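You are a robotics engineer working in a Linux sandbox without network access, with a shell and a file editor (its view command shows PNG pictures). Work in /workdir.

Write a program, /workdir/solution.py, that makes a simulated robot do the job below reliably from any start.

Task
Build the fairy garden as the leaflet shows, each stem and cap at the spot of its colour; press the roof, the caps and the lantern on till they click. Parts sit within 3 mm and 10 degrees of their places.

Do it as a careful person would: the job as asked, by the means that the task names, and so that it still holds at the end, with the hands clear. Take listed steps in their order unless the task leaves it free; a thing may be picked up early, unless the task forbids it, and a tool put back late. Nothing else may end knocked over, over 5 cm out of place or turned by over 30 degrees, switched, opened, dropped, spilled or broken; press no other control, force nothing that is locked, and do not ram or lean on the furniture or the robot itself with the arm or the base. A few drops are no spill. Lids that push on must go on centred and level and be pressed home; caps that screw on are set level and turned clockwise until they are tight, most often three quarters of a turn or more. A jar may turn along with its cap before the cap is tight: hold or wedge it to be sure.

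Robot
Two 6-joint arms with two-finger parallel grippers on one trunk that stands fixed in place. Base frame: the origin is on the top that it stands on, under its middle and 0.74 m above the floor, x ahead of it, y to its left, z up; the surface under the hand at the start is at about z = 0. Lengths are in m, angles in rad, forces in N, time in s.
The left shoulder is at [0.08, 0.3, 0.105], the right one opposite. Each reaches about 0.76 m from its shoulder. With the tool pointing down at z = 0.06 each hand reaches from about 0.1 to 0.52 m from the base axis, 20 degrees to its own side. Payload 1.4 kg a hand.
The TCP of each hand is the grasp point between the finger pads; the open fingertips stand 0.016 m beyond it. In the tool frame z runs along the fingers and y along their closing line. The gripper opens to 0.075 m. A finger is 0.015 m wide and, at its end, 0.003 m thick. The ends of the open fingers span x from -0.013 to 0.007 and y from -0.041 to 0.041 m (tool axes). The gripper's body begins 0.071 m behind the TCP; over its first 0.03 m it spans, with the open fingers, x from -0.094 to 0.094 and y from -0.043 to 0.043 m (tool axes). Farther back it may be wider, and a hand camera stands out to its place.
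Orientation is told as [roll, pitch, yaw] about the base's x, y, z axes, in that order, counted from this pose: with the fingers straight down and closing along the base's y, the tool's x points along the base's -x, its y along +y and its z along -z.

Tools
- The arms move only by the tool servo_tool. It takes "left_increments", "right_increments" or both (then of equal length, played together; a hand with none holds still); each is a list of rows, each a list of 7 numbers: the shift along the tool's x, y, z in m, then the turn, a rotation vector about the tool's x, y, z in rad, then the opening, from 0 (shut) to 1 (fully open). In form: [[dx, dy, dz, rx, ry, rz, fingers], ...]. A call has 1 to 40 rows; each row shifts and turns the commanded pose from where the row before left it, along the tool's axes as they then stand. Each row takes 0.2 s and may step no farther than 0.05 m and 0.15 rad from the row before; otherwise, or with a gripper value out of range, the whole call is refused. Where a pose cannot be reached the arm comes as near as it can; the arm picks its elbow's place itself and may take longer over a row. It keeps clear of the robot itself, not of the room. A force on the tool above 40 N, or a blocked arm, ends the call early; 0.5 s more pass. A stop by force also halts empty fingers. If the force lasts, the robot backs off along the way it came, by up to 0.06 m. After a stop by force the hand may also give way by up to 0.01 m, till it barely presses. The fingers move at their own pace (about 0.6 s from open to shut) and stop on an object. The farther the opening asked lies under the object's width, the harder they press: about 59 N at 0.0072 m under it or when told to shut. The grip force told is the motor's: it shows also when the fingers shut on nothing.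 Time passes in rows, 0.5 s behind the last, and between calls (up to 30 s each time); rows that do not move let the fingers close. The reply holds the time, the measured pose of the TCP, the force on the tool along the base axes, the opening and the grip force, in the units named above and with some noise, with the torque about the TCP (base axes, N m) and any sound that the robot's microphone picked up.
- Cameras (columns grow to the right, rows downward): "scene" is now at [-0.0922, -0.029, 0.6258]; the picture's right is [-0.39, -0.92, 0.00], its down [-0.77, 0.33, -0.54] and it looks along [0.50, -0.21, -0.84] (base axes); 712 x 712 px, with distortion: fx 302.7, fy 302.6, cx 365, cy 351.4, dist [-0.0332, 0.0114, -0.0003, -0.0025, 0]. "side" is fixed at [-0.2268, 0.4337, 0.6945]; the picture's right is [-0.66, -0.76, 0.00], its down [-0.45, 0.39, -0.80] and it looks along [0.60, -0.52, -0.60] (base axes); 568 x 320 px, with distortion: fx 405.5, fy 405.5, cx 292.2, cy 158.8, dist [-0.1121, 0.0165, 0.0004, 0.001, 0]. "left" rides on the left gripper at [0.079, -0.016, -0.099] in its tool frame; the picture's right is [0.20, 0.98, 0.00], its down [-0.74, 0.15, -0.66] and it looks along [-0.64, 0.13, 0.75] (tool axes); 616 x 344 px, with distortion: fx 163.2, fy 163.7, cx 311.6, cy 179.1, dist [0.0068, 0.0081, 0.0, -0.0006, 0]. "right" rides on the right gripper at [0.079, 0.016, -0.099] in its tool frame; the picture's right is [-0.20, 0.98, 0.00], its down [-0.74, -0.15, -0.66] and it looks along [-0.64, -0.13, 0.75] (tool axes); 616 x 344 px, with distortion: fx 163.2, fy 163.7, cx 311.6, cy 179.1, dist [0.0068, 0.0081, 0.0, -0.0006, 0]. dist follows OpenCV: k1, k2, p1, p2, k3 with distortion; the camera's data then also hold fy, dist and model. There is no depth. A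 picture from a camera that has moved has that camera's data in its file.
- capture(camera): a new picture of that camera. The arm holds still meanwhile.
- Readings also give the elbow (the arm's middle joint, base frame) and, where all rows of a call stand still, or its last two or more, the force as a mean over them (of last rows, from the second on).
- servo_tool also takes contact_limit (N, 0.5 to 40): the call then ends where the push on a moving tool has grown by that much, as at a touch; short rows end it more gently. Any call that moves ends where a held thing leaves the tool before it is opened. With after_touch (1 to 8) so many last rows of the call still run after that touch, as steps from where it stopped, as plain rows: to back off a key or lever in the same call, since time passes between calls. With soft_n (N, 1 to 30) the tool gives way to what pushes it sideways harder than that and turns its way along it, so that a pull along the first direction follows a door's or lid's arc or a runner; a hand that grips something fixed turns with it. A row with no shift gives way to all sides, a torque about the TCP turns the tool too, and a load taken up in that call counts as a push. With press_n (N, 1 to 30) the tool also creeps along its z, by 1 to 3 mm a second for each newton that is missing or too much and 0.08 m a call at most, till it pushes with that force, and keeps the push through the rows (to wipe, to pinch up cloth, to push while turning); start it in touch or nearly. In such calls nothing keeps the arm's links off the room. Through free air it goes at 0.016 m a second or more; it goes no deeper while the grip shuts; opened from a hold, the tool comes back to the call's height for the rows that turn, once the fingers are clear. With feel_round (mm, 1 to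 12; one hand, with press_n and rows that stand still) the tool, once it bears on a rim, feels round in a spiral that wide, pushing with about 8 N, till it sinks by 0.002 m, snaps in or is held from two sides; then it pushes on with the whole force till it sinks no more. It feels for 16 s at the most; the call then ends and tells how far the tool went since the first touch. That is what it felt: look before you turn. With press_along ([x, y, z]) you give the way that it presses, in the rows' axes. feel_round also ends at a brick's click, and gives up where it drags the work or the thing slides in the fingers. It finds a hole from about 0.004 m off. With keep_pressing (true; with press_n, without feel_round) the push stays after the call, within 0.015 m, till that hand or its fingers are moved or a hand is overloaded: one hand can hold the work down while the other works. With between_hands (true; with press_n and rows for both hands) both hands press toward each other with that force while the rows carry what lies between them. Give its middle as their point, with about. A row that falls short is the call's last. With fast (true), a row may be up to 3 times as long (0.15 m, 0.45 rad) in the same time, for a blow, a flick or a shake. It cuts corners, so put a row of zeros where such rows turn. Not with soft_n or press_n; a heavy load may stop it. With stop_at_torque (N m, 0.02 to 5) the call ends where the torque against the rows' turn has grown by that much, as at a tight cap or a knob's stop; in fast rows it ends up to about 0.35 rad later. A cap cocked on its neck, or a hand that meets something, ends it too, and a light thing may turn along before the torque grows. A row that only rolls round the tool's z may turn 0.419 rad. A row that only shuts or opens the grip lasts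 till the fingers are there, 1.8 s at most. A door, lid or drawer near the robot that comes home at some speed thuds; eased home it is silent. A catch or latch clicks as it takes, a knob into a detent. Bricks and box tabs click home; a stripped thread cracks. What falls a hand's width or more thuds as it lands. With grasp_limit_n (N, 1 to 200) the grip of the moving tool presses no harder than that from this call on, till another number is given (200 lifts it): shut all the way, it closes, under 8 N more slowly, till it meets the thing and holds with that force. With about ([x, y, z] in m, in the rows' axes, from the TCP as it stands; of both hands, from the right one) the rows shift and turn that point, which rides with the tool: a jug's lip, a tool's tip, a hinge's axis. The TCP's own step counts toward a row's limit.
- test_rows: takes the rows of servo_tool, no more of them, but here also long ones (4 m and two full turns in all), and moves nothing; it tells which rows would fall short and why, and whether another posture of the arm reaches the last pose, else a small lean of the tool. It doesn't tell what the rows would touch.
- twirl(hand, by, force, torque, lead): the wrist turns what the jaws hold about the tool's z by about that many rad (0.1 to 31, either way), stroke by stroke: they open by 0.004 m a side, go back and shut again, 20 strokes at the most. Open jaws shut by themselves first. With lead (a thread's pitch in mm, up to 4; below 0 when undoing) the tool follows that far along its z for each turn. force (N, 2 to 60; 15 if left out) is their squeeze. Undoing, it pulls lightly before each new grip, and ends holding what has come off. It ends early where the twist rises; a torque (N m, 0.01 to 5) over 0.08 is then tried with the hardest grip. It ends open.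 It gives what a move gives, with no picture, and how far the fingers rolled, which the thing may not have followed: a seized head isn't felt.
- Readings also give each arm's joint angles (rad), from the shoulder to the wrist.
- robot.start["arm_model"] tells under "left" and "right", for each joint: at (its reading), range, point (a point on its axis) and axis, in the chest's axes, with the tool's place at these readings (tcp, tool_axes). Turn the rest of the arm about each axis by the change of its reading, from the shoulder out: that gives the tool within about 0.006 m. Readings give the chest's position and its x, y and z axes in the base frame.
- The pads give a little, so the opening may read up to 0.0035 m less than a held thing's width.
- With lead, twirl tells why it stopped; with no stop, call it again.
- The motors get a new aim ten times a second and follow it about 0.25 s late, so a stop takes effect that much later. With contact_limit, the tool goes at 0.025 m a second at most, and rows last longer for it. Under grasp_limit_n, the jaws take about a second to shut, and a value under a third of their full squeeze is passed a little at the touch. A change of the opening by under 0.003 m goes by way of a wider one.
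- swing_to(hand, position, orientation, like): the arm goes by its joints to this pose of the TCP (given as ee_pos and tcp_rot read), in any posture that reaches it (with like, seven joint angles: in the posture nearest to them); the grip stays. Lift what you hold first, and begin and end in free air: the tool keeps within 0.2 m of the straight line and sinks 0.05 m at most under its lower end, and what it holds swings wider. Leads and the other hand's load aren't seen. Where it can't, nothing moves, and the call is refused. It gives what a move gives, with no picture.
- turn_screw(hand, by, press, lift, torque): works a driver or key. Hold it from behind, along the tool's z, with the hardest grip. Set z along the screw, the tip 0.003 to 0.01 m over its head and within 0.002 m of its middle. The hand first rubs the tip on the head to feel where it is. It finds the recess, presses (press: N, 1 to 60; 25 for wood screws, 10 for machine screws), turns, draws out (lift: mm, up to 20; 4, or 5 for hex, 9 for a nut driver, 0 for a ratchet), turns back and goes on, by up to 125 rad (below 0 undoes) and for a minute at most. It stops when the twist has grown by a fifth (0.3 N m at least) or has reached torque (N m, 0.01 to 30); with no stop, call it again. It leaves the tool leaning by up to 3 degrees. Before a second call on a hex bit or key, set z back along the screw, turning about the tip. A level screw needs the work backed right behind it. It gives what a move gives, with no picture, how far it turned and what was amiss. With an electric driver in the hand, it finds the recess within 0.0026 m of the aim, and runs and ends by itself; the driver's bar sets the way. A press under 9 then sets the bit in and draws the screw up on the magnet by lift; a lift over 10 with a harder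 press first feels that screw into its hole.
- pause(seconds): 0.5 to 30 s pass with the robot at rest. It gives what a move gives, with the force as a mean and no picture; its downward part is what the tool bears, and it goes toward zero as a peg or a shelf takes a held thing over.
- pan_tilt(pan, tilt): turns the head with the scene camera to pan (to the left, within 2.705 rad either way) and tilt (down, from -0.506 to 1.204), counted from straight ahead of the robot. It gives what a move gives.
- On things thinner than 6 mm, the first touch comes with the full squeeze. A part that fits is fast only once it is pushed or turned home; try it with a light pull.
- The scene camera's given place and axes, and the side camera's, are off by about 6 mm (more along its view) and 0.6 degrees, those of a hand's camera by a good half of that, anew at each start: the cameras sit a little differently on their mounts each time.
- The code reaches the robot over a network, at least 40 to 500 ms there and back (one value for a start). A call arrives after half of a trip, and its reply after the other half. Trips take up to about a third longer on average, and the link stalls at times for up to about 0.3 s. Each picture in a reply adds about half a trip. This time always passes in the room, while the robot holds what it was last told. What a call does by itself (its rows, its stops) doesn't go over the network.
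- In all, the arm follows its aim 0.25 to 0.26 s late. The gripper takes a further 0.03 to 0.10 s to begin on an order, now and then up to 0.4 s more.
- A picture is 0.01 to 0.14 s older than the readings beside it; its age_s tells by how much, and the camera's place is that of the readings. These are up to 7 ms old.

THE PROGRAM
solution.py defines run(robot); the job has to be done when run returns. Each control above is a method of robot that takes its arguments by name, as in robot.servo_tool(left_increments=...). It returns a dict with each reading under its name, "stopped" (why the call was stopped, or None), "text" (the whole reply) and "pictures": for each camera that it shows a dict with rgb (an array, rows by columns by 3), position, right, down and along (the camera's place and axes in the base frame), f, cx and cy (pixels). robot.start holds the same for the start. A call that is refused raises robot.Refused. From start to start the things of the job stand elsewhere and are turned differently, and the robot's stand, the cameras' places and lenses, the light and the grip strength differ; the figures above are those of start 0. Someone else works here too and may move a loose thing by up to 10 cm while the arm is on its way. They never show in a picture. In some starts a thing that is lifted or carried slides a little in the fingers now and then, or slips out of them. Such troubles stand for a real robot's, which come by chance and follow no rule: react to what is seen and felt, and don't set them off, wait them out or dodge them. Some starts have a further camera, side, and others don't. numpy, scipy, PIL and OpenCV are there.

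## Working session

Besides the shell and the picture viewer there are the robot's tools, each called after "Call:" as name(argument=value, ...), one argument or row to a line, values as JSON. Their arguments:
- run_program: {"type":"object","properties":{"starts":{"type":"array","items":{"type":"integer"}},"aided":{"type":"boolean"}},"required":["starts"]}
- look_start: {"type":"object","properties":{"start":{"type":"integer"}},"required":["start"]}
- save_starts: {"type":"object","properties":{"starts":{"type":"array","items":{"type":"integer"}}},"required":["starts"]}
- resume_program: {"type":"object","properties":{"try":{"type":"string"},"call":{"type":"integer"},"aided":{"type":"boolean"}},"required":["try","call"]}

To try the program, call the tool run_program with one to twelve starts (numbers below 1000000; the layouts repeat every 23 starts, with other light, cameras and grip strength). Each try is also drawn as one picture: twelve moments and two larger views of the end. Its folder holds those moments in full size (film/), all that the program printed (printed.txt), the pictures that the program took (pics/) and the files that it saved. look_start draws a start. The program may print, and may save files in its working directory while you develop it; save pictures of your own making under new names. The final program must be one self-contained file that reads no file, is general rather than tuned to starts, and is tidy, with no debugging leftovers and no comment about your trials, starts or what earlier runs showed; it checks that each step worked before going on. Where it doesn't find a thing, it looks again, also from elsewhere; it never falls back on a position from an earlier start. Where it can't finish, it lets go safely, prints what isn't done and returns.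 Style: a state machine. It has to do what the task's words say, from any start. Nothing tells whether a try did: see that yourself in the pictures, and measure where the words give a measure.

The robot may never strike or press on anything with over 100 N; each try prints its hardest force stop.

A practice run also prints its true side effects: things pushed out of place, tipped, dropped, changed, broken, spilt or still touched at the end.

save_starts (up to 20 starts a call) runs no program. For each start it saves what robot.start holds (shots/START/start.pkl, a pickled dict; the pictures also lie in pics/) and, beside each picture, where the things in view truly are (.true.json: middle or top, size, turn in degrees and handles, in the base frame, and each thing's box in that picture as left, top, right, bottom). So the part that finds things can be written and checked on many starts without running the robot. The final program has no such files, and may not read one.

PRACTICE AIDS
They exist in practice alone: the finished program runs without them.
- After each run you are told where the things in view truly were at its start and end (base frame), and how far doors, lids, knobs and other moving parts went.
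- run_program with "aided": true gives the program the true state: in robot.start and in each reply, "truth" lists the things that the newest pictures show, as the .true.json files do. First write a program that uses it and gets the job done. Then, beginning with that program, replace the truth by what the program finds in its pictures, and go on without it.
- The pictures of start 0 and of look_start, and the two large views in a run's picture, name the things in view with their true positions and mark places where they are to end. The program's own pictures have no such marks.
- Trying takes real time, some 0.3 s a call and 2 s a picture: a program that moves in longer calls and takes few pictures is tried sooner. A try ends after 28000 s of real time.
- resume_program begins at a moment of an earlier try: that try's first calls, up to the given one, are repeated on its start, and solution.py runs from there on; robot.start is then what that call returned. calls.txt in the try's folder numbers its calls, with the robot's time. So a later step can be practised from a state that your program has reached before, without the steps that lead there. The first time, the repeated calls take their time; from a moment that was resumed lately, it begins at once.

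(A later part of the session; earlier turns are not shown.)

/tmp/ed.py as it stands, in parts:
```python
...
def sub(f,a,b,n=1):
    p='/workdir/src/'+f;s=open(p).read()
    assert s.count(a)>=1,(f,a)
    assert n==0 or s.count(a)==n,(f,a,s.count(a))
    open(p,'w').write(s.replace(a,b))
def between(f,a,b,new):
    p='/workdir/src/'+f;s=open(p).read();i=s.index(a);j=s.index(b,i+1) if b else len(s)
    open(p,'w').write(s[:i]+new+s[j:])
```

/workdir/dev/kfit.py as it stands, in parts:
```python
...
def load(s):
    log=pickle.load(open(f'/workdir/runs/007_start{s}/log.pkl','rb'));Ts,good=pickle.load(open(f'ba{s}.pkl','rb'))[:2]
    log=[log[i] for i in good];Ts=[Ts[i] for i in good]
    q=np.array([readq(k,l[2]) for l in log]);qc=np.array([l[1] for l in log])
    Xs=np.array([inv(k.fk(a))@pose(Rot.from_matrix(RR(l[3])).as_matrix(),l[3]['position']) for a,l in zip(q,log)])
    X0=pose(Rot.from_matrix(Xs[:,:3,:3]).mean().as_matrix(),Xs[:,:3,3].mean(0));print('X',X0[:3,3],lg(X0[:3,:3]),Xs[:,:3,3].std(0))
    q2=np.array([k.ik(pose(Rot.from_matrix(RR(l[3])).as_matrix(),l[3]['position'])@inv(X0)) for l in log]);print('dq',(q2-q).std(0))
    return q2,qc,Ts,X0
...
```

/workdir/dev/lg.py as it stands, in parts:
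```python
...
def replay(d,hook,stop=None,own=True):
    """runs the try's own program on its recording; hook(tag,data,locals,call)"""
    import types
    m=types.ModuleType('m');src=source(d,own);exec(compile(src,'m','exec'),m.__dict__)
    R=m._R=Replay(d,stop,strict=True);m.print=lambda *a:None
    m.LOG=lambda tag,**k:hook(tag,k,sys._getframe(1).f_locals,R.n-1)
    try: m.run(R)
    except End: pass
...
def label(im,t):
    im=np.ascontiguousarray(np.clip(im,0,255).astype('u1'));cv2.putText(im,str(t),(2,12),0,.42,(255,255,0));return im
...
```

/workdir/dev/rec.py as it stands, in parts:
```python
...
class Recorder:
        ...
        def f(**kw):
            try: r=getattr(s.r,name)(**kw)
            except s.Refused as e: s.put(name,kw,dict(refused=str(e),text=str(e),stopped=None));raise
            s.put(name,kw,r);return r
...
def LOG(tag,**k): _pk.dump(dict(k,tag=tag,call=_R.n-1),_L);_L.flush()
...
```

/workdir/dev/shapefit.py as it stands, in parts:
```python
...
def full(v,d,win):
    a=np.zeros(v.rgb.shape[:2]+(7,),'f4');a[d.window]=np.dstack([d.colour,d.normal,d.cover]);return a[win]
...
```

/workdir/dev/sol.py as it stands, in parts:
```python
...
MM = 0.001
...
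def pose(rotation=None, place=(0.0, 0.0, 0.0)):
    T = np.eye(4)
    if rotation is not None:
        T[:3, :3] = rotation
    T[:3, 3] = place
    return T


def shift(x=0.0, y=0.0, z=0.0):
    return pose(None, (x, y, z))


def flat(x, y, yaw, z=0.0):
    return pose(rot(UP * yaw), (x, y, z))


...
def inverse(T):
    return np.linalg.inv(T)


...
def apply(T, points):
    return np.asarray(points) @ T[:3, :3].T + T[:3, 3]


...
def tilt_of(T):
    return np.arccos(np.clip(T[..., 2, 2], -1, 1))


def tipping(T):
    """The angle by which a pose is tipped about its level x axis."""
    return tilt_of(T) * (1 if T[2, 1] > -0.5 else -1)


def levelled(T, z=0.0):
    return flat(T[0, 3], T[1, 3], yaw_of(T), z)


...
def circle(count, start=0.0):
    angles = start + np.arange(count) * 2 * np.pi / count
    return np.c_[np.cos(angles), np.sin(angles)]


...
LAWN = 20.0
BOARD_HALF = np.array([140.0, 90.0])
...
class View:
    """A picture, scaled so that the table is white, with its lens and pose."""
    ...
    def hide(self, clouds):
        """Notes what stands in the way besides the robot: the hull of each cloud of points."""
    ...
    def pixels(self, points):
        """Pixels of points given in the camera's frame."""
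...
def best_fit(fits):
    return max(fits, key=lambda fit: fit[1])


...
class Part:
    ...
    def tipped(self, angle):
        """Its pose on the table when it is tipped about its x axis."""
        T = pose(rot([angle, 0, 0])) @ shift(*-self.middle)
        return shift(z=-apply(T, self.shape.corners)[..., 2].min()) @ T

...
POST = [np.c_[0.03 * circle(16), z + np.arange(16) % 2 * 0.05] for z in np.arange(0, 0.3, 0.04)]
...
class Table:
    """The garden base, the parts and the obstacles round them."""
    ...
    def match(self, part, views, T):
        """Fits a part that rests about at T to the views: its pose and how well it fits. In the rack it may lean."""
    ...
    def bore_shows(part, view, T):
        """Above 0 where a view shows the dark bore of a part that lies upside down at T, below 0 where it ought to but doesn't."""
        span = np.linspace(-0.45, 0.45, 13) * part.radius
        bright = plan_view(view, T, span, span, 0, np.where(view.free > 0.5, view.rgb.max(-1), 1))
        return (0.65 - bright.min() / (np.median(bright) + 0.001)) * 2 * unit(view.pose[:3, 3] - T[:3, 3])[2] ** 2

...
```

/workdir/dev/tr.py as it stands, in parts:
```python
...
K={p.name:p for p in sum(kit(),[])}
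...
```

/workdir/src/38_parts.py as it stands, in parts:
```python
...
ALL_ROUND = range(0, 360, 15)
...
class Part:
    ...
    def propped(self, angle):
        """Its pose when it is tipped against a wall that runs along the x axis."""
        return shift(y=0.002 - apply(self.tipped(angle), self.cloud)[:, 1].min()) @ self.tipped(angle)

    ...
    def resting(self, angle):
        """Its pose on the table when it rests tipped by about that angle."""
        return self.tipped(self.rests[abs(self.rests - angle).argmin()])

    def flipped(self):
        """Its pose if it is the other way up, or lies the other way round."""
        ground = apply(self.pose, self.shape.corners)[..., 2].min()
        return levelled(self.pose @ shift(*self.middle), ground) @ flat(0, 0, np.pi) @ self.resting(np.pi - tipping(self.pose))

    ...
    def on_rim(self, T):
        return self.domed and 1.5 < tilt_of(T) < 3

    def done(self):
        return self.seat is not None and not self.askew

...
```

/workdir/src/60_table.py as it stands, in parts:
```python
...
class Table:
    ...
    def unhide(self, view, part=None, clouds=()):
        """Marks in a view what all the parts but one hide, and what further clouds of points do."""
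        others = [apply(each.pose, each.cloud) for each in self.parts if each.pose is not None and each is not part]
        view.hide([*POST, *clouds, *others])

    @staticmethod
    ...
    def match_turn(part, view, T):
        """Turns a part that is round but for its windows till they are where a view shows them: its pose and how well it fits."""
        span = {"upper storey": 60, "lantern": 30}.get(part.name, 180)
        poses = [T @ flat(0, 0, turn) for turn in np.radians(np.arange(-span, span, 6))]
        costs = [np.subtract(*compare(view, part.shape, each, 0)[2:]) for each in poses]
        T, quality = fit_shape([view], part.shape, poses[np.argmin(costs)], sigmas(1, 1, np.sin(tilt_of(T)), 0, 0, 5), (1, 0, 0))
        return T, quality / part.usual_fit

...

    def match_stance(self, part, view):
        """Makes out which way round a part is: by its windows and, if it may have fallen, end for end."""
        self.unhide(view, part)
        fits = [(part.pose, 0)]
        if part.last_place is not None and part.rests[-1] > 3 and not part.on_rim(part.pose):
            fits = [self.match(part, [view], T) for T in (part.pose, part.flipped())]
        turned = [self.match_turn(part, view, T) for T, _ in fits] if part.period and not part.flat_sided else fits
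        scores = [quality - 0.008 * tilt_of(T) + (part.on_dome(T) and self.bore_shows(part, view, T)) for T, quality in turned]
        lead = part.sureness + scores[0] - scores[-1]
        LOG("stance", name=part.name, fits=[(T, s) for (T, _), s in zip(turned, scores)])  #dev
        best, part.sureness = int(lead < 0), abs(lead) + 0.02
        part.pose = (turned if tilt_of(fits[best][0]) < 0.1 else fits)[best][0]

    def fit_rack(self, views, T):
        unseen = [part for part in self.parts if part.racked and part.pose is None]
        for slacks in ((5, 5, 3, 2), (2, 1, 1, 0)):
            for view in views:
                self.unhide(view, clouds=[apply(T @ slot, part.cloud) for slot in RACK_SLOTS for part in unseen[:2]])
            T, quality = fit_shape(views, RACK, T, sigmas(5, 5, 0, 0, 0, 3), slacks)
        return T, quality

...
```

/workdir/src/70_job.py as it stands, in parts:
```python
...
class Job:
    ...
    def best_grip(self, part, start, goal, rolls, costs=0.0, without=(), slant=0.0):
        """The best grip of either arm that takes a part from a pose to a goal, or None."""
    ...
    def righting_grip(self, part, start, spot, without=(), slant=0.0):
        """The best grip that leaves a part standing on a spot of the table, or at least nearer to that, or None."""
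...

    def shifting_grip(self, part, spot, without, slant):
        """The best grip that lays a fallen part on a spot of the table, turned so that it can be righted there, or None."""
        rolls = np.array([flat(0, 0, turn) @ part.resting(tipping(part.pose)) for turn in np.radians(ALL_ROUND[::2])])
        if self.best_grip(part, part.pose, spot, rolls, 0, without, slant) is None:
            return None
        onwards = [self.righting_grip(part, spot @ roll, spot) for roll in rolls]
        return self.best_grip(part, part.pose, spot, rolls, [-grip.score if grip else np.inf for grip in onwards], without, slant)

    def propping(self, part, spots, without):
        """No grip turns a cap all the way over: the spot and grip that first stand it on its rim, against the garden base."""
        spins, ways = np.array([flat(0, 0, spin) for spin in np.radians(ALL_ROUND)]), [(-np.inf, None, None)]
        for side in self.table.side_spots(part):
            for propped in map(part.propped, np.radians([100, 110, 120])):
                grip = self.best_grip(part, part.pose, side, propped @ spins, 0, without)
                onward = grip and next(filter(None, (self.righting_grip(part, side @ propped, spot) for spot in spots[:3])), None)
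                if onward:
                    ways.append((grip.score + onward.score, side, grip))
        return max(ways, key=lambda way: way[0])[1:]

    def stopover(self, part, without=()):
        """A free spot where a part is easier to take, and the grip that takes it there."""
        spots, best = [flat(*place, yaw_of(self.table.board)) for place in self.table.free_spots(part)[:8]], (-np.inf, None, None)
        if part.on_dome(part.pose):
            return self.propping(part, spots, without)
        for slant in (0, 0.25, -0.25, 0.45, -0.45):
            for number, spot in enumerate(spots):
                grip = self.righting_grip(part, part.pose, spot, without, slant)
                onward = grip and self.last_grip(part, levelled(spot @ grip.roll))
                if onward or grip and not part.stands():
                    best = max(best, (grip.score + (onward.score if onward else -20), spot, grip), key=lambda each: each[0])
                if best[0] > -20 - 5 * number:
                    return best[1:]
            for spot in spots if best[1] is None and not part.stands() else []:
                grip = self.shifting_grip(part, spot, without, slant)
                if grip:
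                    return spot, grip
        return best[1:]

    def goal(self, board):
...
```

View /workdir/dev/a.png

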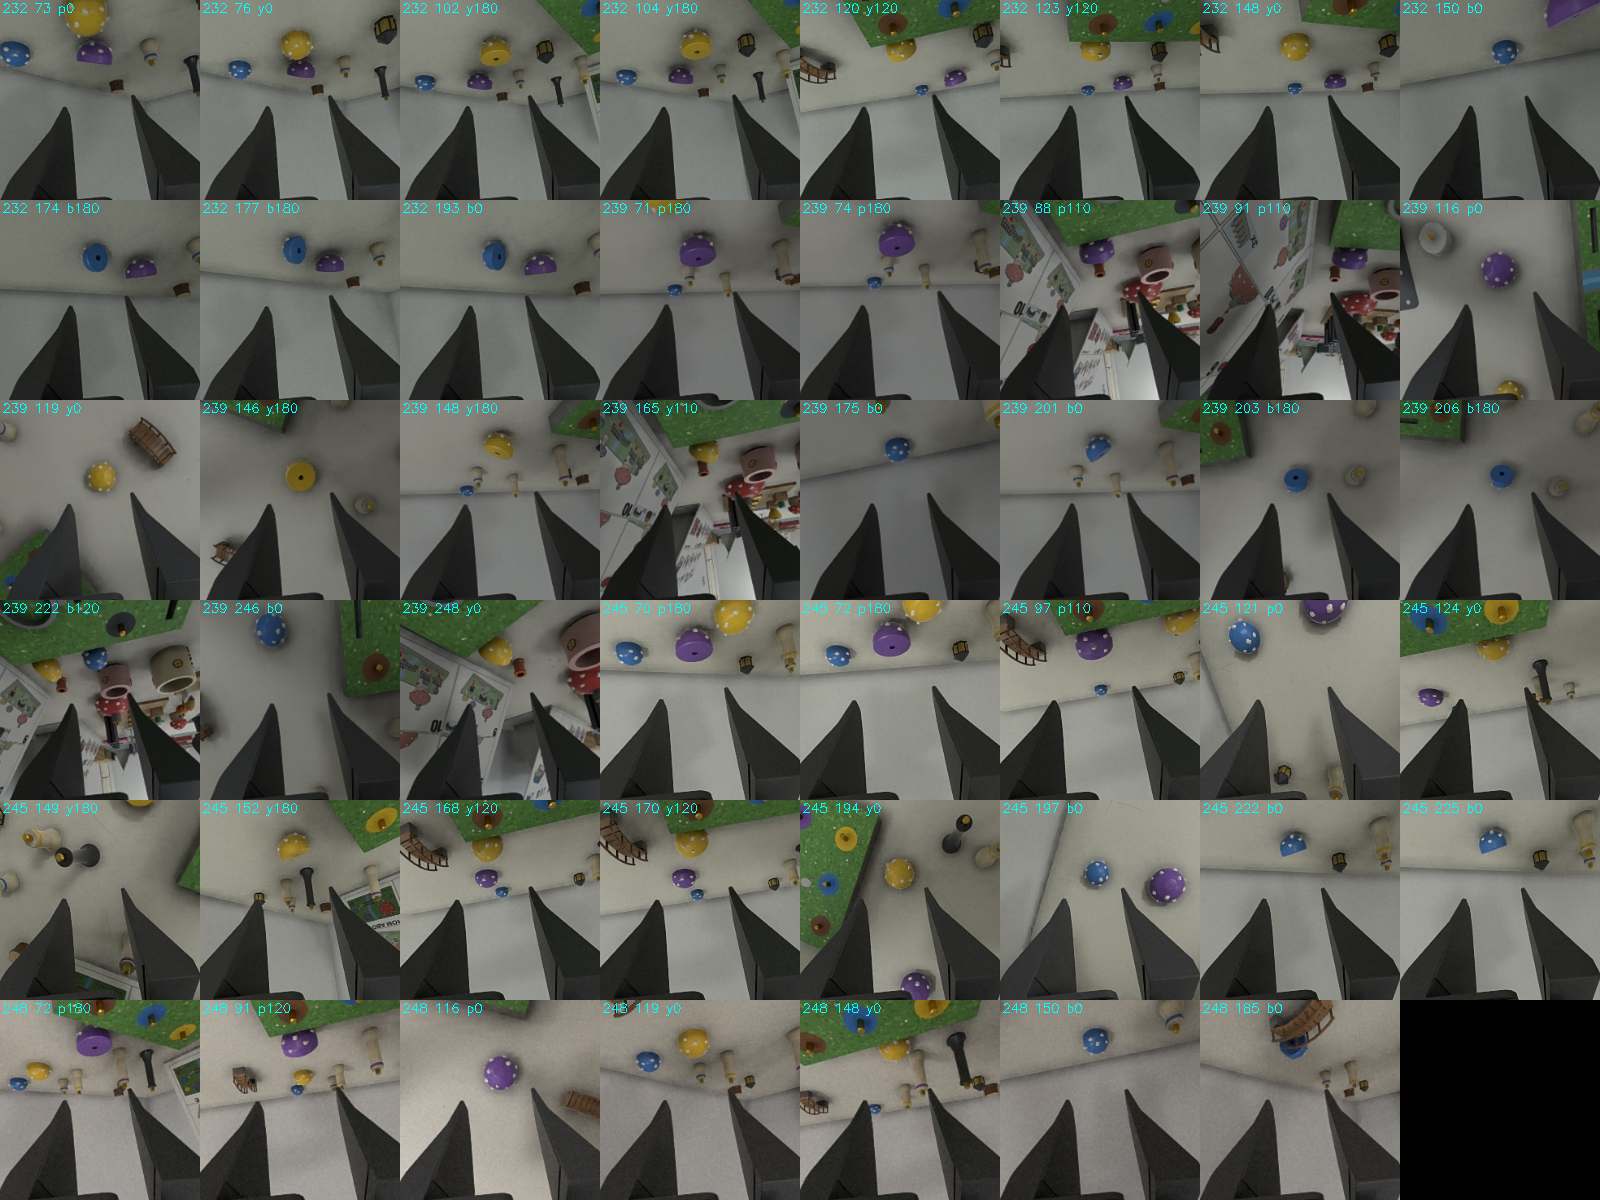

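```bash
cd /workdir/dev; cat t95.py; cat job.py; sed -n 60,158p ../src/34_shape.py; grep -n "BORE =" ../src/*.py; cat ../src/32_paints.py
```

```text
from tr import *
def work(d):
    out=[]
    def hook(tag,k,loc,call):
        if tag!='stance' or 'cap' not in k['name']: return
        part,view=loc['part'],loc['view'];fits=k['fits']
        if len(fits)==1: fits=[loc['self'].match(part,[view],T) for T in(part.pose,part.flipped())]
        T,q=max(fits,key=lambda f:tilt_of(f[0]));q0=min(fits,key=lambda f:tilt_of(f[0]))[1]
        sp=np.linspace(-.4,.4,11)*part.radius
        g=plan_view(view,T,sp,sp,0,view.rgb).max(-1)
        u,v=view.pixels(apply(inverse(view.pose)@T,part.middle)).astype(int)
        im=np.pad(view.rgb,((30,30),(30,30),(0,0)))[v:v+60,u:u+60,::-1]*170
        out.append((g.min()/np.median(g),q-q0,cv2.resize(im,(100,100)),d[-3:],call))
    replay(d,hook,stop=215 if d.endswith('231') else None);return out
if __name__=='__main__':
    from multiprocessing import Pool
    with Pool(2) as p: R=sum(p.map(work,sorted(glob.glob(f'../runs/{sys.argv[1]}_*')),1),[])
    R.sort(key=lambda r:r[0]);ims=[label(r[2],'%.2f %.2f'%r[:2]) for r in R]
    while len(ims)%13: ims.append(ims[0]*0)
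    cv2.imwrite('a.png',np.vstack([np.hstack(ims[i:i+13]) for i in range(0,len(ims),13)]))
# the Job of a recorded try at a given call (own code)
from lg import *
import types
def job(s,call,own=True):
    d=rd(s);m=types.ModuleType('m');src=source(d,own);exec(compile(src,'m','exec'),m.__dict__)
    R=Replay(d,call+1,strict=True);m.print=lambda *a:None;got={}
    def L(tag,**k):
        if tag=='state': got['J']=sys._getframe(1).f_locals.get('job') or sys._getframe(1).f_locals.get('self')
    m.LOG=L;pic=m.Arm.picture;got['v']=[]
    def p(a): v=pic(a);got['v'].append(v);got['v']=got['v'][:14]+got['v'][14:][-3:];return v
    m.Arm.picture=p
    try: m.run(R)
    except End: pass
    return got['J'],got['v'],m
        if (high - low <= margin + 3).any():
            return
        self.window = np.s_[low[1]:high[1], low[0]:high[0]]
        faces = np.zeros((high - low)[::-1] * fine, np.uint16)
        for number, face in enumerate((((pixels - low + 0.5) * fine - 0.5) * 16).round().astype(np.int32), 1):
            cv2.fillConvexPoly(faces, face, number, 8, 4)
        table = np.zeros((2, len(shown) + 1, 4), np.float32)
        table[0, 1:, :3], table[1, 1:, :3], table[:, 1:, 3] = shape.colours[shown], shape.normals[shown] @ T[:3, :3].T, 1
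        colour, normal = (cv2.resize(column.take(faces, 0), high - low, interpolation=cv2.INTER_AREA) for column in table)
        self.colour, self.normal, self.cover = colour[..., :3], normal[..., :3], colour[..., 3]
        face = faces[fine // 2::fine, fine // 2::fine].astype(int) - 1
        slant = np.minimum((normals[shown][face] * view.grid[self.window]).sum(2), -1e-6)
        depth = np.clip(facing[shown][face] / slant, corners[..., 2].min(1)[face], corners[..., 2].max(1)[face])
        self.depth = np.where(face >= 0, depth, FAR).astype(np.float32)


def fill(image, known, sigma):
    """A smoothed image in which what is known spreads over the rest."""
    both = np.dstack([image * known[..., None], known])
    both = blur(both, sigma) + 0.003 * cv2.blur(both, (25, 25)) + 1e-6 * both.mean((0, 1))
    return both[..., :-1] / (both[..., -1:] + 1e-12)


def compare(view, shape, T, slack, floor=-1.0):
    """Sets a drawing of the shape against the picture, allowing for an offset of `slack` pixels.

    What lies under the height `floor` counts as hidden.
    Returns the normal equations for a better pose, and the misfit with and without the shape.
    """
    drawing = Drawing(view, shape, T, 6 + 2 * slack)
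    if drawing.cover is None or (drawing.depth < FAR).sum() < 12:
        return np.zeros((6, 6)), np.zeros(6), 0.0, 0.0
    seen = view.rgb[drawing.window]
    colour, normal, cover = (blur(layer, 0.7) for layer in (drawing.colour, drawing.normal, drawing.cover))
    depth = fill(drawing.depth[..., None], np.float32(drawing.depth < FAR), 0.8)
    surface = view.grid[drawing.window] * depth
    free = (view.depth[drawing.window] > depth[..., 0]) & (surface @ view.pose[2, :3] + view.pose[2, 3] > floor)
    free = cv2.erode(np.float32(free), np.ones((3, 3)))
    away = cv2.distanceTransform(np.uint8(drawing.cover < 0.5), cv2.DIST_L2, 3)
    behind = fill(seen, np.clip(away - 1.4 - slack, 0, 1) * free, 1.5)
    weight = free * (away < 3 + 1.5 * slack)
    own = seen - (1 - cover[..., None]) * behind

    # Light: a level that depends on the way a face turns, and a slowly changing shade.
    terms = np.dstack([np.ones_like(cover), normal / (cover[..., None] + 1e-4)])
    power, product = (colour ** 2).sum(2), (colour * own).sum(2)
    stray = ((own - colour * (product / (power + 1e-4))[..., None]) ** 2).sum(2)
    trust = weight * cover ** 2 / (1 + stray / 0.08 ** 2)
    flat_terms = terms.reshape(-1, 4)
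    firm = 0.02 * (trust * power).sum() + 0.01
    light = np.linalg.solve(flat_terms.T @ (flat_terms * (trust * power).reshape(-1, 1)) + firm * np.eye(4),
                            flat_terms.T @ (trust * product).ravel() + firm * DAYLIGHT)
    level = np.clip(terms @ np.float32(light), 0.35, 1.5)
    firm = 0.15 * (trust * power).sum() / (trust.sum() + 1e-3) + 1e-4
    shade = (blur(trust * level * product, 3 + 2 * slack) + firm) / (blur(trust * level ** 2 * power, 3 + 2 * slack) + firm)
    colour, shade = colour * level[..., None], np.clip(shade, 0.7, 1.3)[..., None]

    slopes = [shade * np.gradient(colour, axis=axis) - behind * np.gradient(cover, axis=axis)[..., None] for axis in (1, 0)]
    layers = [layer @ CONTRAST for layer in (own - shade * colour, seen - behind, *slopes)]
    gap, plain, *slopes = (blur(layer * free[..., None], 0.7 * slack) for layer in layers) if slack else layers
    misfit, without = (gap ** 2).sum(2), (plain ** 2).sum(2)
    usual = np.median(misfit[weight > 0]) + 0.015 ** 2 if weight.any() else 1.0
    slopes = np.stack(slopes, -1)[weight > 0]
    steep = (slopes ** 2).sum((1, 2))
    scale = usual + steep * (0.4 + 0.5 * slack) ** 2
    root = np.sqrt(1 / (1 + misfit[weight > 0] / scale / 3) / scale / 12)[:, None]
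    C = inverse(view.pose) @ T
    flow = motion(view, surface[weight > 0].astype(float), C[:3, 3], C[:3, :3])
    J = (-(slopes * root[..., None]) @ flow).reshape(-1, 6)
    cost = [(weight * np.log1p(each / 0.06 ** 2)).sum() for each in (misfit, without)]
    return J.T @ J, J.T @ (gap[weight > 0] * root).ravel(), *cost


def fit_shape(views, shape, T, spread, slacks, floor=-1.0):
    """The pose near T that fits the views best, held to T by the covariance `spread` (own axes).

    Returns the pose and the share of the pictures' contrast there that the shape explains.
    """
    centre, prior = T, np.linalg.inv(spread)
    for slack in slacks:
        H, g, misfit, without = (sum(terms) for terms in zip(*(compare(view, shape, T, slack, floor) for view in views)))
        T = T @ step(np.linalg.solve(H + prior, 1.2 * g - prior @ between(centre, T)))
    return T, (without - misfit) / (without + 10)


def best_fit(fits):
    return max(fits, key=lambda fit: fit[1])


def sigmas(*six):
    """Covariance of a pose from three deviations in millimetres and three in degrees."""
    return np.diag((np.array(six) * np.repeat([MM, np.pi / 180], 3) + 1e-6) ** 2)


def spread_about(T, spread):
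    """A covariance that is given in the axes of the pose T, as it is in the frame that T is given in."""
    A = np.kron(np.eye(2), T[:3, :3])
    A[:3, 3:] = np.cross(T[:3, 3], T[:3, :3].T).T
    return A @ spread @ A.T
../src/36_kit.py:5:BORE = [(0, 0, None), (3.6, 0, "hole")]


# Colours as they look beside the table, which counts as (1, 1, 1).
PAINTS = {
    "cream": (1.0, 0.97, 0.86), "cream inside": (0.57, 0.54, 0.45), "pink": (0.96, 0.78, 0.8), "pink collar": (0.75, 0.56, 0.58),
    "pink inside": (0.51, 0.39, 0.38), "clay": (0.83, 0.48, 0.27), "clay inside": (0.4, 0.19, 0.08),
    "frame": (0.45, 0.34, 0.24), "pane": (0.74, 0.63, 0.3), "brass": (0.68, 0.53, 0.18), "stone": (0.57, 0.57, 0.58),
    "teal": (0.23, 0.57, 0.59), "white": (1.02, 1.04, 1.1), "flame": (1.03, 0.88, 0.6), "iron": (0.28, 0.29, 0.32),
    "bark": (0.45, 0.32, 0.22), "sawn": (0.96, 0.84, 0.66), "wood": (0.62, 0.46, 0.34), "rail": (0.5, 0.37, 0.27),
    "red": (0.89, 0.35, 0.34), "purple": (0.63, 0.46, 0.9), "yellow": (1.09, 0.92, 0.32), "blue": (0.33, 0.56, 0.9),
    "rack": (0.86, 0.71, 0.53), "slot": (0.3, 0.23, 0.15), "hole": (0.2, 0.18, 0.15), "finger": (0.33, 0.33, 0.35)}
```

```bash
cd /workdir/dev; export OMP_NUM_THREADS=1 OPENBLAS_NUM_THREADS=1; sed -n 1,60p tr.py; cat > t99.py <<'E'
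from tr import *
def work(d):
    out=[]
    def hook(tag,k,loc,call):
        if tag!='above' or 'cap' not in k['name'] or call<55: return
        v=loc['view'];out.append((d[-3:],call,k['name'],k['T'],{a:b for a,b in v.__dict__.items()}))
    try: replay(d,hook)
    except BaseException as e: print(d,repr(e))
    return out
if __name__=='__main__':
    from multiprocessing import Pool
    with Pool(2) as p: R=sum(p.map(work,sorted(glob.glob(f'../runs/034_*')),1),[])
    print(len(R),R[0][4].keys());pickle.dump(R,open('/tmp/caps.pkl','wb'))
E
time timeout 560 python3 t99.py; ls -la /tmp/caps.pkl
```

```text
# believed vs true poses
from lg import *
K={p.name:p for p in sum(kit(),[])}
def tname(n): return NM.get(n,'toadstool cap' if 'cap' in n else n)
def truths(d):
    return {n:r.get('truth') or [] for n,nm,kw,r in records(d) if nm in('capture','start')}
def tboard(T):
    b=[x for x in T if x['name']=='garden base']
    return flat(*b[0]['centre'][:2],np.radians(b[0]['yaw'])) if b else None
def err(T,name,P,B):
    """true middle minus believed middle, in believed frame, by way of the board"""
    Bt=tboard(T)
    if Bt is None: return None
    c=apply(P,K[name].middle);c_=[(apply(B@inverse(Bt),x['centre']),x) for x in T if x['name']==tname(name)]
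    if not c_: return None
    p,x=min(c_,key=lambda e:norm(e[0]-c))
    return (p-c,x) if norm(p-c)<.03 else None
def detail(s,name,a=0,b=1e9):
    d=rd(s);TR=truths(d);B=None;nm=None;L=log(d)
    B=[e for e in L if e['tag']=='sight'][0]['old']
    for e in L:
        t=e['tag']
        if t=='state': nm=e['name']
        if t=='sight' and e['board'] is not None: B=e['board']
        if nm!=name or not a<=e['call']<=b: continue
        if t in('measure','above','verify'):
            r=err(TR.get(e['call'],[]),name,e['T'],B);R=(e['T']@e.get('pinch',np.eye(4)))[:3,:3]
            print(e['call'],t,r and ((r[0]@R*1000).round(1),'tilt',r[1]['tilt']))
        if t=='probe': print(e['call'],'   probe',(e['at']*1000).round(1),e['force'],np.degrees(rotvec(e['part'][:3,:3]@flat(0,0,-yaw_of(e['part']))[:3,:3])).round(1))
if __name__=='__main__': detail(sys.argv[1],sys.argv[2],*map(int,sys.argv[3:]))
47 dict_keys(['rgb', 'focal', 'centre', 'dist', 'told', 'pose', 'size', 'bare', 'depth', 'free', 'grid', 'white', 'q', 'lag'])
-rw-r--r-- 1 agent agent 249256921 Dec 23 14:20 /tmp/caps.pkl
real	1m23.195s
user	2m36.183s
sys	0m2.550s
```

```bash
cd /workdir/dev; export OMP_NUM_THREADS=1 OPENBLAS_NUM_THREADS=1; cat > t100.py <<'E'
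from tr import *
R=pickle.load(open('/tmp/caps.pkl','rb'));Tb=Table();ims=[]
def outline(im,view,part,T,o,k,col):
    for r,z in ((part.radius,0),(.003,0)):
        P=view.pixels(apply(inverse(view.pose)@T,np.c_[r*circle(24),np.full(24,z)]))
        cv2.polylines(im,[np.int32((P-o+.5)*k)],True,col,1)
for s,call,name,T0,vd in R:
    view=View.__new__(View);view.__dict__.update(vd);part=K[name];part.pose=T0;t=time.process_time()
    ground=apply(T0,part.shape.corners)[...,2].min();place=levelled(T0@shift(*part.middle),ground)
    H=[place@flat(0,0,np.radians(y))@part.tipped(np.radians(a)) for a,st in ((0,360),(180,360),(150,45),(120,45)) for y in range(0,360,st)]
    F=[Tb.match(part,[view],T) for T in H]
    best={a:best_fit([f for f in F if abs(np.degrees(tilt_of(f[0]))-a)<3]) for a in (0,180,150,120)}
    b={a:Tb.bore_shows(part,view,f[0]) for a,f in best.items()}
    print(s,call,name[0],' '.join(f"{a}:{f[1]:.2f}/{b[a]:.1f}" for a,f in best.items()),'%.1fs'%(time.process_time()-t))
    T,q=best_fit(F)
    u,v=view.pixels(apply(inverse(view.pose)@T0,part.middle)).astype(int)
    im=np.pad(view.rgb,((30,30),(30,30),(0,0)))[v:v+60,u:u+60,::-1]*170;im=cv2.resize(im,(180,180))
    outline(im,view,part,T,np.array([u-30,v-30]),3,(0,0,255))
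    ims.append(label(im,f"{s} {call} {np.degrees(tilt_of(T)):.0f} +{q-best[0][1]:.2f}"))
while len(ims)%8: ims.append(ims[0]*0)
cv2.imwrite('a.png',np.vstack([np.hstack(ims[i:i+8]) for i in range(0,len(ims),8)]))
E
time python3 t100.py
```

```text
232 73 p 0:0.65/-0.0 180:0.55/-0.1 150:1.03/-0.1 120:0.53/-0.1 0.4s
232 76 y 0:1.06/-0.1 180:0.87/-0.1 150:0.87/-0.0 120:0.86/-0.1 0.4s
232 102 y 0:1.07/-0.1 180:1.13/0.1 150:1.13/-0.0 120:0.99/0.1 0.4s
232 104 y 0:1.11/-0.1 180:1.17/0.1 150:1.14/-0.0 120:1.07/0.1 0.4s
232 120 y 0:0.74/-0.0 180:0.70/-0.1 150:0.85/-0.1 120:0.74/-0.1 0.4s
232 123 y 0:0.77/-0.0 180:0.77/0.1 150:0.92/-0.1 120:0.72/0.1 0.4s
232 148 y 0:1.11/-0.0 180:0.87/-0.1 150:0.86/-0.1 120:0.85/-0.1 0.4s
232 150 b 0:1.02/-0.0 180:0.78/-0.0 150:0.87/-0.1 120:0.84/-0.1 0.4s
232 174 b 0:1.12/0.2 180:1.09/0.2 150:1.15/0.2 120:1.22/0.2 0.4s
232 177 b 0:1.04/-0.1 180:0.95/0.1 150:1.04/0.1 120:1.13/0.1 0.3s
232 193 b 0:1.12/0.0 180:1.01/0.1 150:1.08/0.1 120:1.17/0.1 0.3s
239 71 p 0:0.90/-0.1 180:1.25/0.1 150:1.19/-0.1 120:1.11/0.1 0.4s
239 74 p 0:0.97/-0.1 180:1.27/0.1 150:1.20/-0.1 120:1.17/0.1 0.4s
239 88 p 0:0.73/0.3 180:0.76/0.0 150:0.97/-0.0 120:0.91/-0.1 0.4s
239 91 p 0:0.71/0.3 180:0.70/-0.0 150:0.99/-0.0 120:0.86/0.0 0.4s
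239 116 p 0:1.21/-0.3 180:0.99/-0.3 150:1.08/-0.4 120:1.05/-0.3 0.4s
239 119 y 0:1.06/-0.3 180:0.77/-0.3 150:0.86/-0.3 120:0.94/-0.5 0.4s
239 146 y 0:1.08/1.0 180:1.21/1.0 150:1.24/1.0 120:1.09/1.0 0.4s
239 148 y 0:0.80/-0.0 180:0.76/-0.0 150:1.06/-0.0 120:0.94/-0.0 0.4s
239 165 y 0:0.73/0.1 180:0.61/-0.0 150:0.80/-0.0 120:0.76/0.0 0.4s
239 175 b 0:1.04/-0.0 180:0.83/-0.1 150:0.88/-0.1 120:0.87/-0.1 0.4s
239 201 b 0:0.67/-0.1 180:0.56/-0.0 150:0.96/-0.1 120:0.75/-0.0 0.3s
239 203 b 0:1.31/0.7 180:1.21/0.7 150:1.29/0.7 120:1.22/-0.5 0.3s
239 206 b 0:1.31/0.7 180:1.21/0.7 150:1.29/0.7 120:1.22/-0.5 0.3s
239 222 b 0:0.89/0.2 180:0.71/-0.1 150:0.79/-0.1 120:0.85/-0.1 0.3s
239 246 b 0:1.05/-0.2 180:0.74/-0.1 150:0.86/-0.4 120:0.95/-0.4 0.3s
239 248 y 0:0.85/0.0 180:0.66/-0.1 150:0.91/-0.0 120:0.87/-0.0 0.4s
245 70 p 0:1.05/-0.1 180:1.19/0.1 150:1.14/-0.1 120:1.12/0.1 0.4s
245 72 p 0:1.06/0.0 180:1.20/0.1 150:1.12/-0.1 120:1.16/0.1 0.4s
245 97 p 0:0.70/0.2 180:1.01/-0.1 150:0.92/-0.1 120:1.12/-0.1 0.4s
245 121 p 0:1.17/-0.2 180:0.94/-0.2 150:1.04/-0.3 120:1.02/0.1 0.7s
245 124 y 0:0.55/0.1 180:0.19/-0.2 150:0.65/-0.2 120:0.42/-0.2 0.3s
245 149 y 0:1.31/1.0 180:1.31/1.0 150:1.35/0.9 120:1.27/1.0 0.6s
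245 152 y 0:0.68/-0.1 180:0.64/-0.1 150:1.04/-0.1 120:0.82/-0.1 0.4s
245 168 y 0:0.84/0.1 180:0.83/-0.1 150:0.85/-0.1 120:0.97/-0.1 0.4s
245 170 y 0:0.87/0.1 180:0.87/-0.1 150:0.86/-0.0 120:1.01/-0.1 0.4s
245 194 y 0:1.14/-0.3 180:0.85/-0.3 150:0.96/-0.4 120:1.00/-0.3 0.3s
245 197 b 0:0.94/-0.2 180:0.65/-0.2 150:0.75/-0.2 120:0.84/-0.2 0.3s
245 222 b 0:0.57/-0.0 180:0.47/-0.1 150:0.93/-0.1 120:0.55/-0.1 0.3s
245 225 b 0:0.56/-0.1 180:0.45/-0.1 150:0.90/-0.1 120:0.52/-0.1 0.3s
248 72 p 0:1.09/0.0 180:1.19/0.1 150:1.10/-0.1 120:1.10/0.1 0.4s
248 91 p 0:0.79/0.2 180:0.82/-0.1 150:0.97/-0.1 120:0.91/-0.0 0.4s
248 116 p 0:1.18/-0.3 180:0.93/-0.3 150:1.03/-0.3 120:1.03/-0.4 0.4s
248 119 y 0:1.11/-0.1 180:0.89/-0.1 150:0.90/-0.1 120:0.87/-0.1 0.4s
248 148 y 0:0.39/0.1 180:0.03/-0.1 150:0.60/-0.1 120:0.31/-0.1 0.3s
248 150 b 0:1.02/-0.0 180:0.80/-0.1 150:0.81/-0.1 120:0.85/-0.1 0.4s
248 185 b 0:1.07/-0.2 180:0.83/-0.0 150:1.00/0.1 120:1.02/0.1 0.3s
real	0m19.166s
user	0m18.466s
sys	0m0.349s
```

View /workdir/dev/a.png

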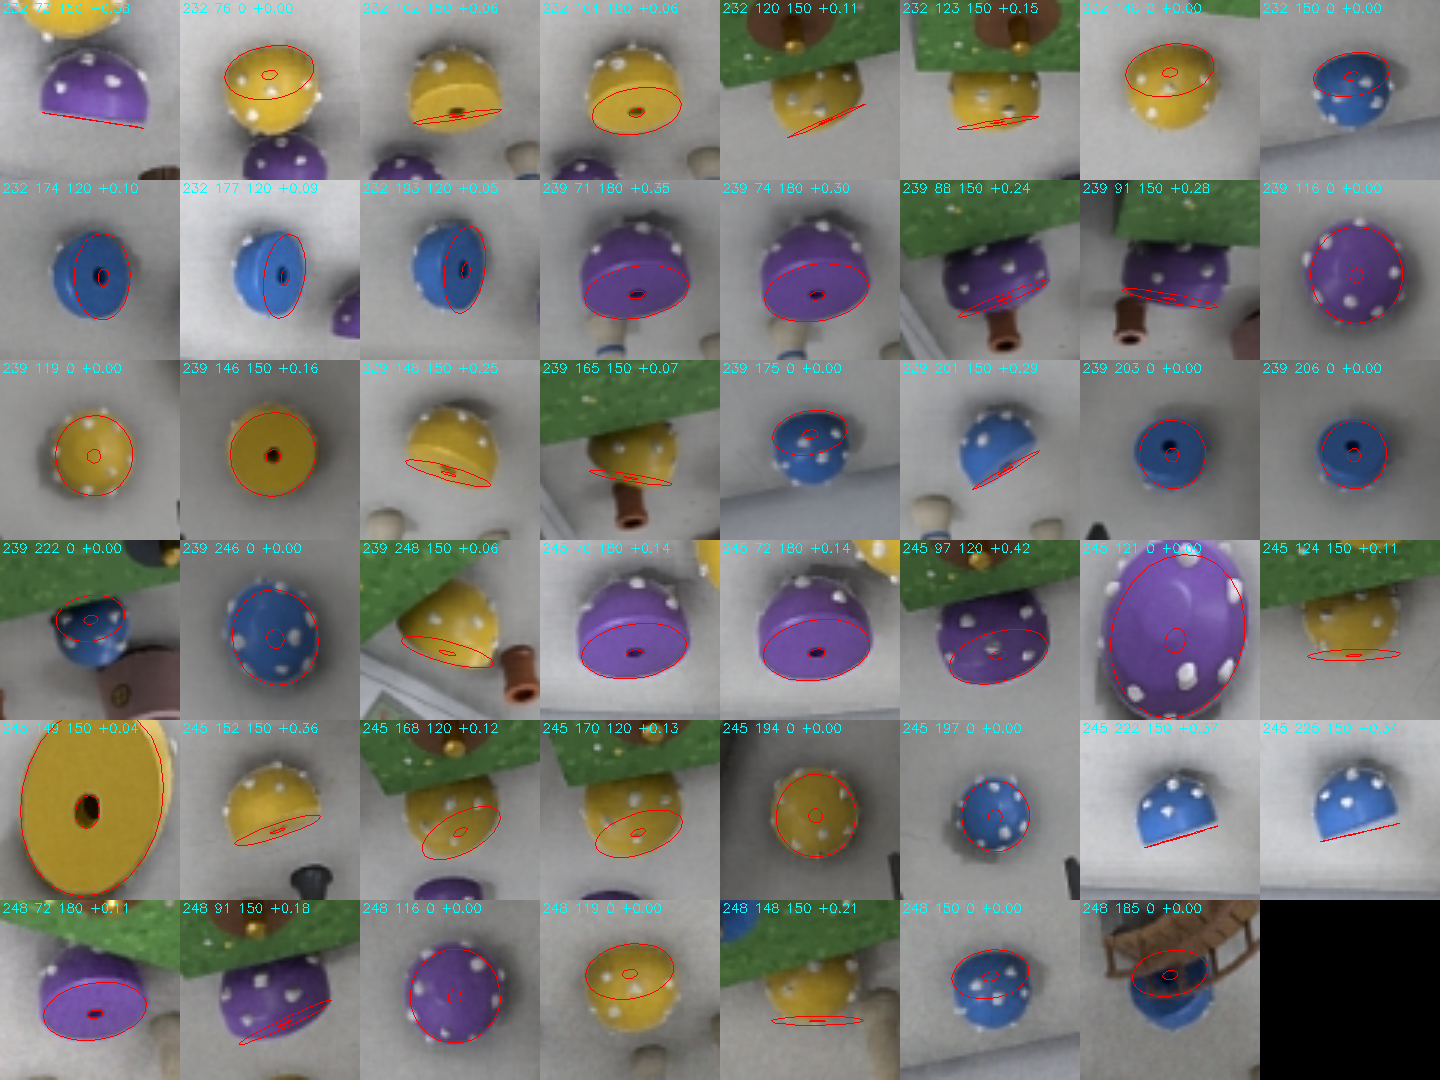

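```bash
cd /workdir; grep -n "def hide" -A22 src/30_view.py; grep -n "def pixels" -A14 src/30_view.py; grep -n "POST =" -B2 -A4 src/*.py; grep -n "def tipping" -A8 src/00_head.py;  grep -n "def levelled" -A6 src/00_head.py; grep -n "def yaw_of" -A4 src/00_head.py; grep -n "sureness\|flipped\|on_dome\|on_rim" src/*.py
```

```text
49:    def hide(self, clouds):
50-        """Notes what stands in the way besides the robot: the hull of each cloud of points."""
51-        self.depth = self.bare.copy()
52-        for points in sorted((apply(inverse(self.pose), cloud) for cloud in clouds), key=lambda p: -norm(p.mean(0))):
53-            if points[:, 2].min() > 0.01:
54-                hull = cv2.convexHull(np.int32(self.pixels(points) * 16))
55-                cv2.fillConvexPoly(self.depth, hull, float(points[:, 2].mean()), 8, 4)
56-        self.depth = np.minimum(self.depth, self.bare)
57-        self.free = np.float32(self.depth == FAR)
58-
59-    def pixels(self, points):
60-        """Pixels of points given in the camera's frame."""
61-        depth = np.maximum(points[..., 2], 1e-3)
62-        x, y = points[..., 0] / depth, points[..., 1] / depth
63-        k1, k2, p1, p2, k3 = self.dist
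64-        r2 = np.minimum(x * x + y * y, 6.0)
65-        x, y = np.clip(x, -8, 8), np.clip(y, -8, 8)
66-        radial = 1 + r2 * (k1 + r2 * (k2 + r2 * k3))
67-        return np.stack([x * radial + 2 * p1 * x * y + p2 * (r2 + 2 * x * x),
68-                         y * radial + p1 * (r2 + 2 * y * y) + 2 * p2 * x * y], -1) * self.focal + self.centre
69-
70-    def project(self, points):
71-        return self.pixels(apply(inverse(self.pose), points))
59:    def pixels(self, points):
60-        """Pixels of points given in the camera's frame."""
61-        depth = np.maximum(points[..., 2], 1e-3)
62-        x, y = points[..., 0] / depth, points[..., 1] / depth
63-        k1, k2, p1, p2, k3 = self.dist
64-        r2 = np.minimum(x * x + y * y, 6.0)
65-        x, y = np.clip(x, -8, 8), np.clip(y, -8, 8)
66-        radial = 1 + r2 * (k1 + r2 * (k2 + r2 * k3))
67-        return np.stack([x * radial + 2 * p1 * x * y + p2 * (r2 + 2 * x * x),
68-                         y * radial + p1 * (r2 + 2 * y * y) + 2 * p2 * x * y], -1) * self.focal + self.centre
69-
70-    def project(self, points):
71-        return self.pixels(apply(inverse(self.pose), points))
72-
73-    def rays(self, pixels):
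src/42_room.py-33-KEPT_CLEAR = [Solid(shift(), 0, 0, 0.038, 0.7), Solid(shift(), 0, 0, 0.06, 0.06)] + [
src/42_room.py-34-    Solid(shift(0.06, y), 0.024, 0.098, 0.014, 0.059) for y in (-0.3, 0.3)]
src/42_room.py:35:POST = [np.c_[0.03 * circle(16), z + np.arange(16) % 2 * 0.05] for z in np.arange(0, 0.3, 0.04)]
src/42_room.py-36-
src/42_room.py-37-LEAFLET_LEAN = pose(rot([0, -1.1, 0]))
src/42_room.py-38-LEAFLET_LAWNS = np.array([(220, 152), (202, 45), (198, -58), (194, -160), (118, -50), (118, -150),
src/42_room.py-39-                          (35, 154), (34, 52), (40, -50), (44, -150)])
75:def tipping(T):
76-    """The angle by which a pose is tipped about its level x axis."""
77-    return tilt_of(T) * (1 if T[2, 1] > -0.5 else -1)
78-
79-
80-def levelled(T, z=0.0):
81-    return flat(T[0, 3], T[1, 3], yaw_of(T), z)
82-
83-
80:def levelled(T, z=0.0):
81-    return flat(T[0, 3], T[1, 3], yaw_of(T), z)
82-
83-
84-def wrap(angle, period=2 * np.pi):
85-    return (angle + period / 2) % period - period / 2
86-
67:def yaw_of(T):
68-    return np.arctan2(T[..., 1, 0], T[..., 0, 0])
69-
70-
71-def tilt_of(T):
src/38_parts.py:41:        self.failures, self.decoys, self.moves, self.sureness, self.askew = [], [], 0, 0.0, False
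src/38_parts.py:66:    def flipped(self):
src/38_parts.py:74:    def on_dome(self, T):
src/38_parts.py:77:    def on_rim(self, T):
src/38_parts.py:86:        self.pose, self.seat, self.sureness, self.askew = None, None, 0.0, False
src/60_table.py:155:        if part.last_place is not None and part.rests[-1] > 3 and not part.on_rim(part.pose):
src/60_table.py:156:            fits = [self.match(part, [view], T) for T in (part.pose, part.flipped())]
src/60_table.py:158:        scores = [quality - 0.008 * tilt_of(T) + (part.on_dome(T) and self.bore_shows(part, view, T)) for T, quality in turned]
src/60_table.py:159:        lead = part.sureness + scores[0] - scores[-1]
src/60_table.py:161:        best, part.sureness = int(lead < 0), abs(lead) + 0.02
src/70_job.py:287:        if part.on_dome(part.pose):
src/70_job.py:573:            if part.on_rim(self.grip.roll):
```

```bash
cd /tmp && cat > e8.py <<'E'
from ed import *
between('38_parts.py','''    def flipped(self):''','''    def done(self):''','''    def ground(self):
        return apply(self.pose, self.shape.corners)[..., 2].min()

    def other_stances(self):
        """Its poses if it is the other way up or lies the other way round; a cap may rest on its dome at any slant."""
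        place = levelled(self.pose @ shift(*self.middle), self.ground())
        if not self.domed:
            return [place @ flat(0, 0, np.pi) @ self.resting(np.pi - tipping(self.pose))]
        ways = [(0, 0), (0, 180)] + [(turn, angle) for turn in ALL_ROUND[::3] for angle in (120, 150)]
        return [place @ flat(0, 0, turn) @ self.tipped(angle) for turn, angle in np.radians(ways)]

    def stands(self):
        return tilt_of(self.pose) < 0.1

    def on_dome(self, T):
        return self.domed and tilt_of(T) > np.pi / 2

''')
between('60_table.py','''    def match_stance(self''','''    def fit_rack(self''','''    def match_stance(self, part, view):
        """Makes out which way round a part is: by its windows and, if it may have fallen, end for end."""
        self.unhide(view, part)
        fits = [(part.pose, 0)]
        if part.last_place is not None and part.rests[-1] > 3:
            fits = [self.match(part, [view], T) for T in (part.pose, *part.other_stances())]
        turned = [self.match_turn(part, view, T) for T, _ in fits] if part.period and not part.flat_sided else fits
        scores = [quality - 0.008 * tilt_of(T) + (part.on_dome(T) and self.bore_shows(part, view, T)) for T, quality in turned]
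        scores[0] += part.sureness + 0.05 * part.domed
        LOG("stance", name=part.name, fits=[(T, s) for (T, _), s in zip(turned, scores)])  #dev
        best, part.sureness = np.argmax(scores), np.ptp(sorted(scores)[-2:]) + 0.02
        part.pose = (turned if tilt_of(fits[best][0]) < 0.1 else fits)[best][0]

''')
sub('60_table.py','''        view.hide([*POST, *clouds, *others])
''','''        if part and part.last_place is not None and part.ground() < 0.003:
            near = apply(inverse(self.board), part.pose[:3, 3])[:2] / MM + 50 * circle(12)
            others.append(apply(self.board, np.c_[near.clip(-BOARD_HALF, BOARD_HALF), [LAWN] * 12] * MM))
        view.hide([*POST, *clouds, *others])
''')
sub('60_table.py','''"""Marks in a view what all the parts but one hide, and what further clouds of points do."""''','''"""Marks in a view what may hide a part: the other parts, further clouds of points and, if it has fallen, the lawn."""''')
sub('70_job.py','''        if part.on_dome(part.pose):
            return self.propping(part, spots, without)
''','')
sub('70_job.py','''            for spot in spots if best[1] is None and not part.stands() else []:
                grip = self.shifting_grip(part, spot, without, slant)
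                if grip:
                    return spot, grip
        return best[1:]
''','''            if best[1] is None and not part.stands():
                spot, grip = (self.propping if part.domed else self.shifting)(part, spots, without, slant)
                if grip:
                    return spot, grip
        return best[1:]
''')
between('70_job.py','''    def shifting_grip(self''','''    def propping(self''','''    def shifting(self, part, spots, without, slant):
        """The spot and grip that lay a fallen part down again, turned so that it can be righted there."""
        rolls = np.array([flat(0, 0, turn) @ part.resting(tipping(part.pose)) for turn in np.radians(ALL_ROUND[::2])])
        for spot in spots:
            if self.best_grip(part, part.pose, spot, rolls, 0, without, slant):
                onwards = [self.righting_grip(part, spot @ roll, spot) for roll in rolls]
                costs = [-onward.score if onward else np.inf for onward in onwards]
                grip = self.best_grip(part, part.pose, spot, rolls, costs, without, slant)
                if grip:
                    return spot, grip
        return None, None

''')
sub('70_job.py','def propping(self, part, spots, without):','def propping(self, part, spots, without, slant):')
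sub('70_job.py','propped @ spins, 0, without)','propped @ spins, 0, without, slant)')
sub('70_job.py','''            if part.on_rim(self.grip.roll):
                part.pose = self.spot @ part.propped(tilt_of(self.grip.roll))
''','''            if part.on_dome(self.grip.roll):
                part.pose, part.sureness = self.spot @ part.propped(tilt_of(self.grip.roll)), 0.15
''')
E
cat ed.py; python3 e8.py; cd /workdir; ./build.sh rec.py; grep -n "shifting" -r src dev/bench*.py; grep -n "def done" -B3 -A3 src/38_parts.py; grep -c "def fit_rack" src/60_table.py; cd dev; export OMP_NUM_THREADS=1 OPENBLAS_NUM_THREADS=1; sed -i "s/{a:b for a,b in v.__dict__.items()}))/dict(v.__dict__,board=loc['table'].board,others=[p.pose for p in loc['table'].parts],old=k['old'])))/" t99.py; python3 t99.py
```

```text
import re
def sub(f,a,b,n=1):
    p='/workdir/src/'+f;s=open(p).read()
    assert s.count(a)>=1,(f,a)
    assert n==0 or s.count(a)==n,(f,a,s.count(a))
    open(p,'w').write(s.replace(a,b))
def between(f,a,b,new):
    p='/workdir/src/'+f;s=open(p).read();i=s.index(a);j=s.index(b,i+1) if b else len(s)
    open(p,'w').write(s[:i]+new+s[j:])
src/70_job.py:265:    def shifting(self, part, spots, without, slant):
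src/70_job.py:300:                spot, grip = (self.propping if part.domed else self.shifting)(part, spots, without, slant)
80-    def on_dome(self, T):
81-        return self.domed and tilt_of(T) > np.pi / 2
82-
83:    def done(self):
84-        return self.seat is not None and not self.askew
85-
86-    def lose(self):
1
47 dict_keys(['rgb', 'focal', 'centre', 'dist', 'told', 'pose', 'size', 'bare', 'depth', 'free', 'grid', 'white', 'q', 'lag', 'board', 'others', 'old'])
```

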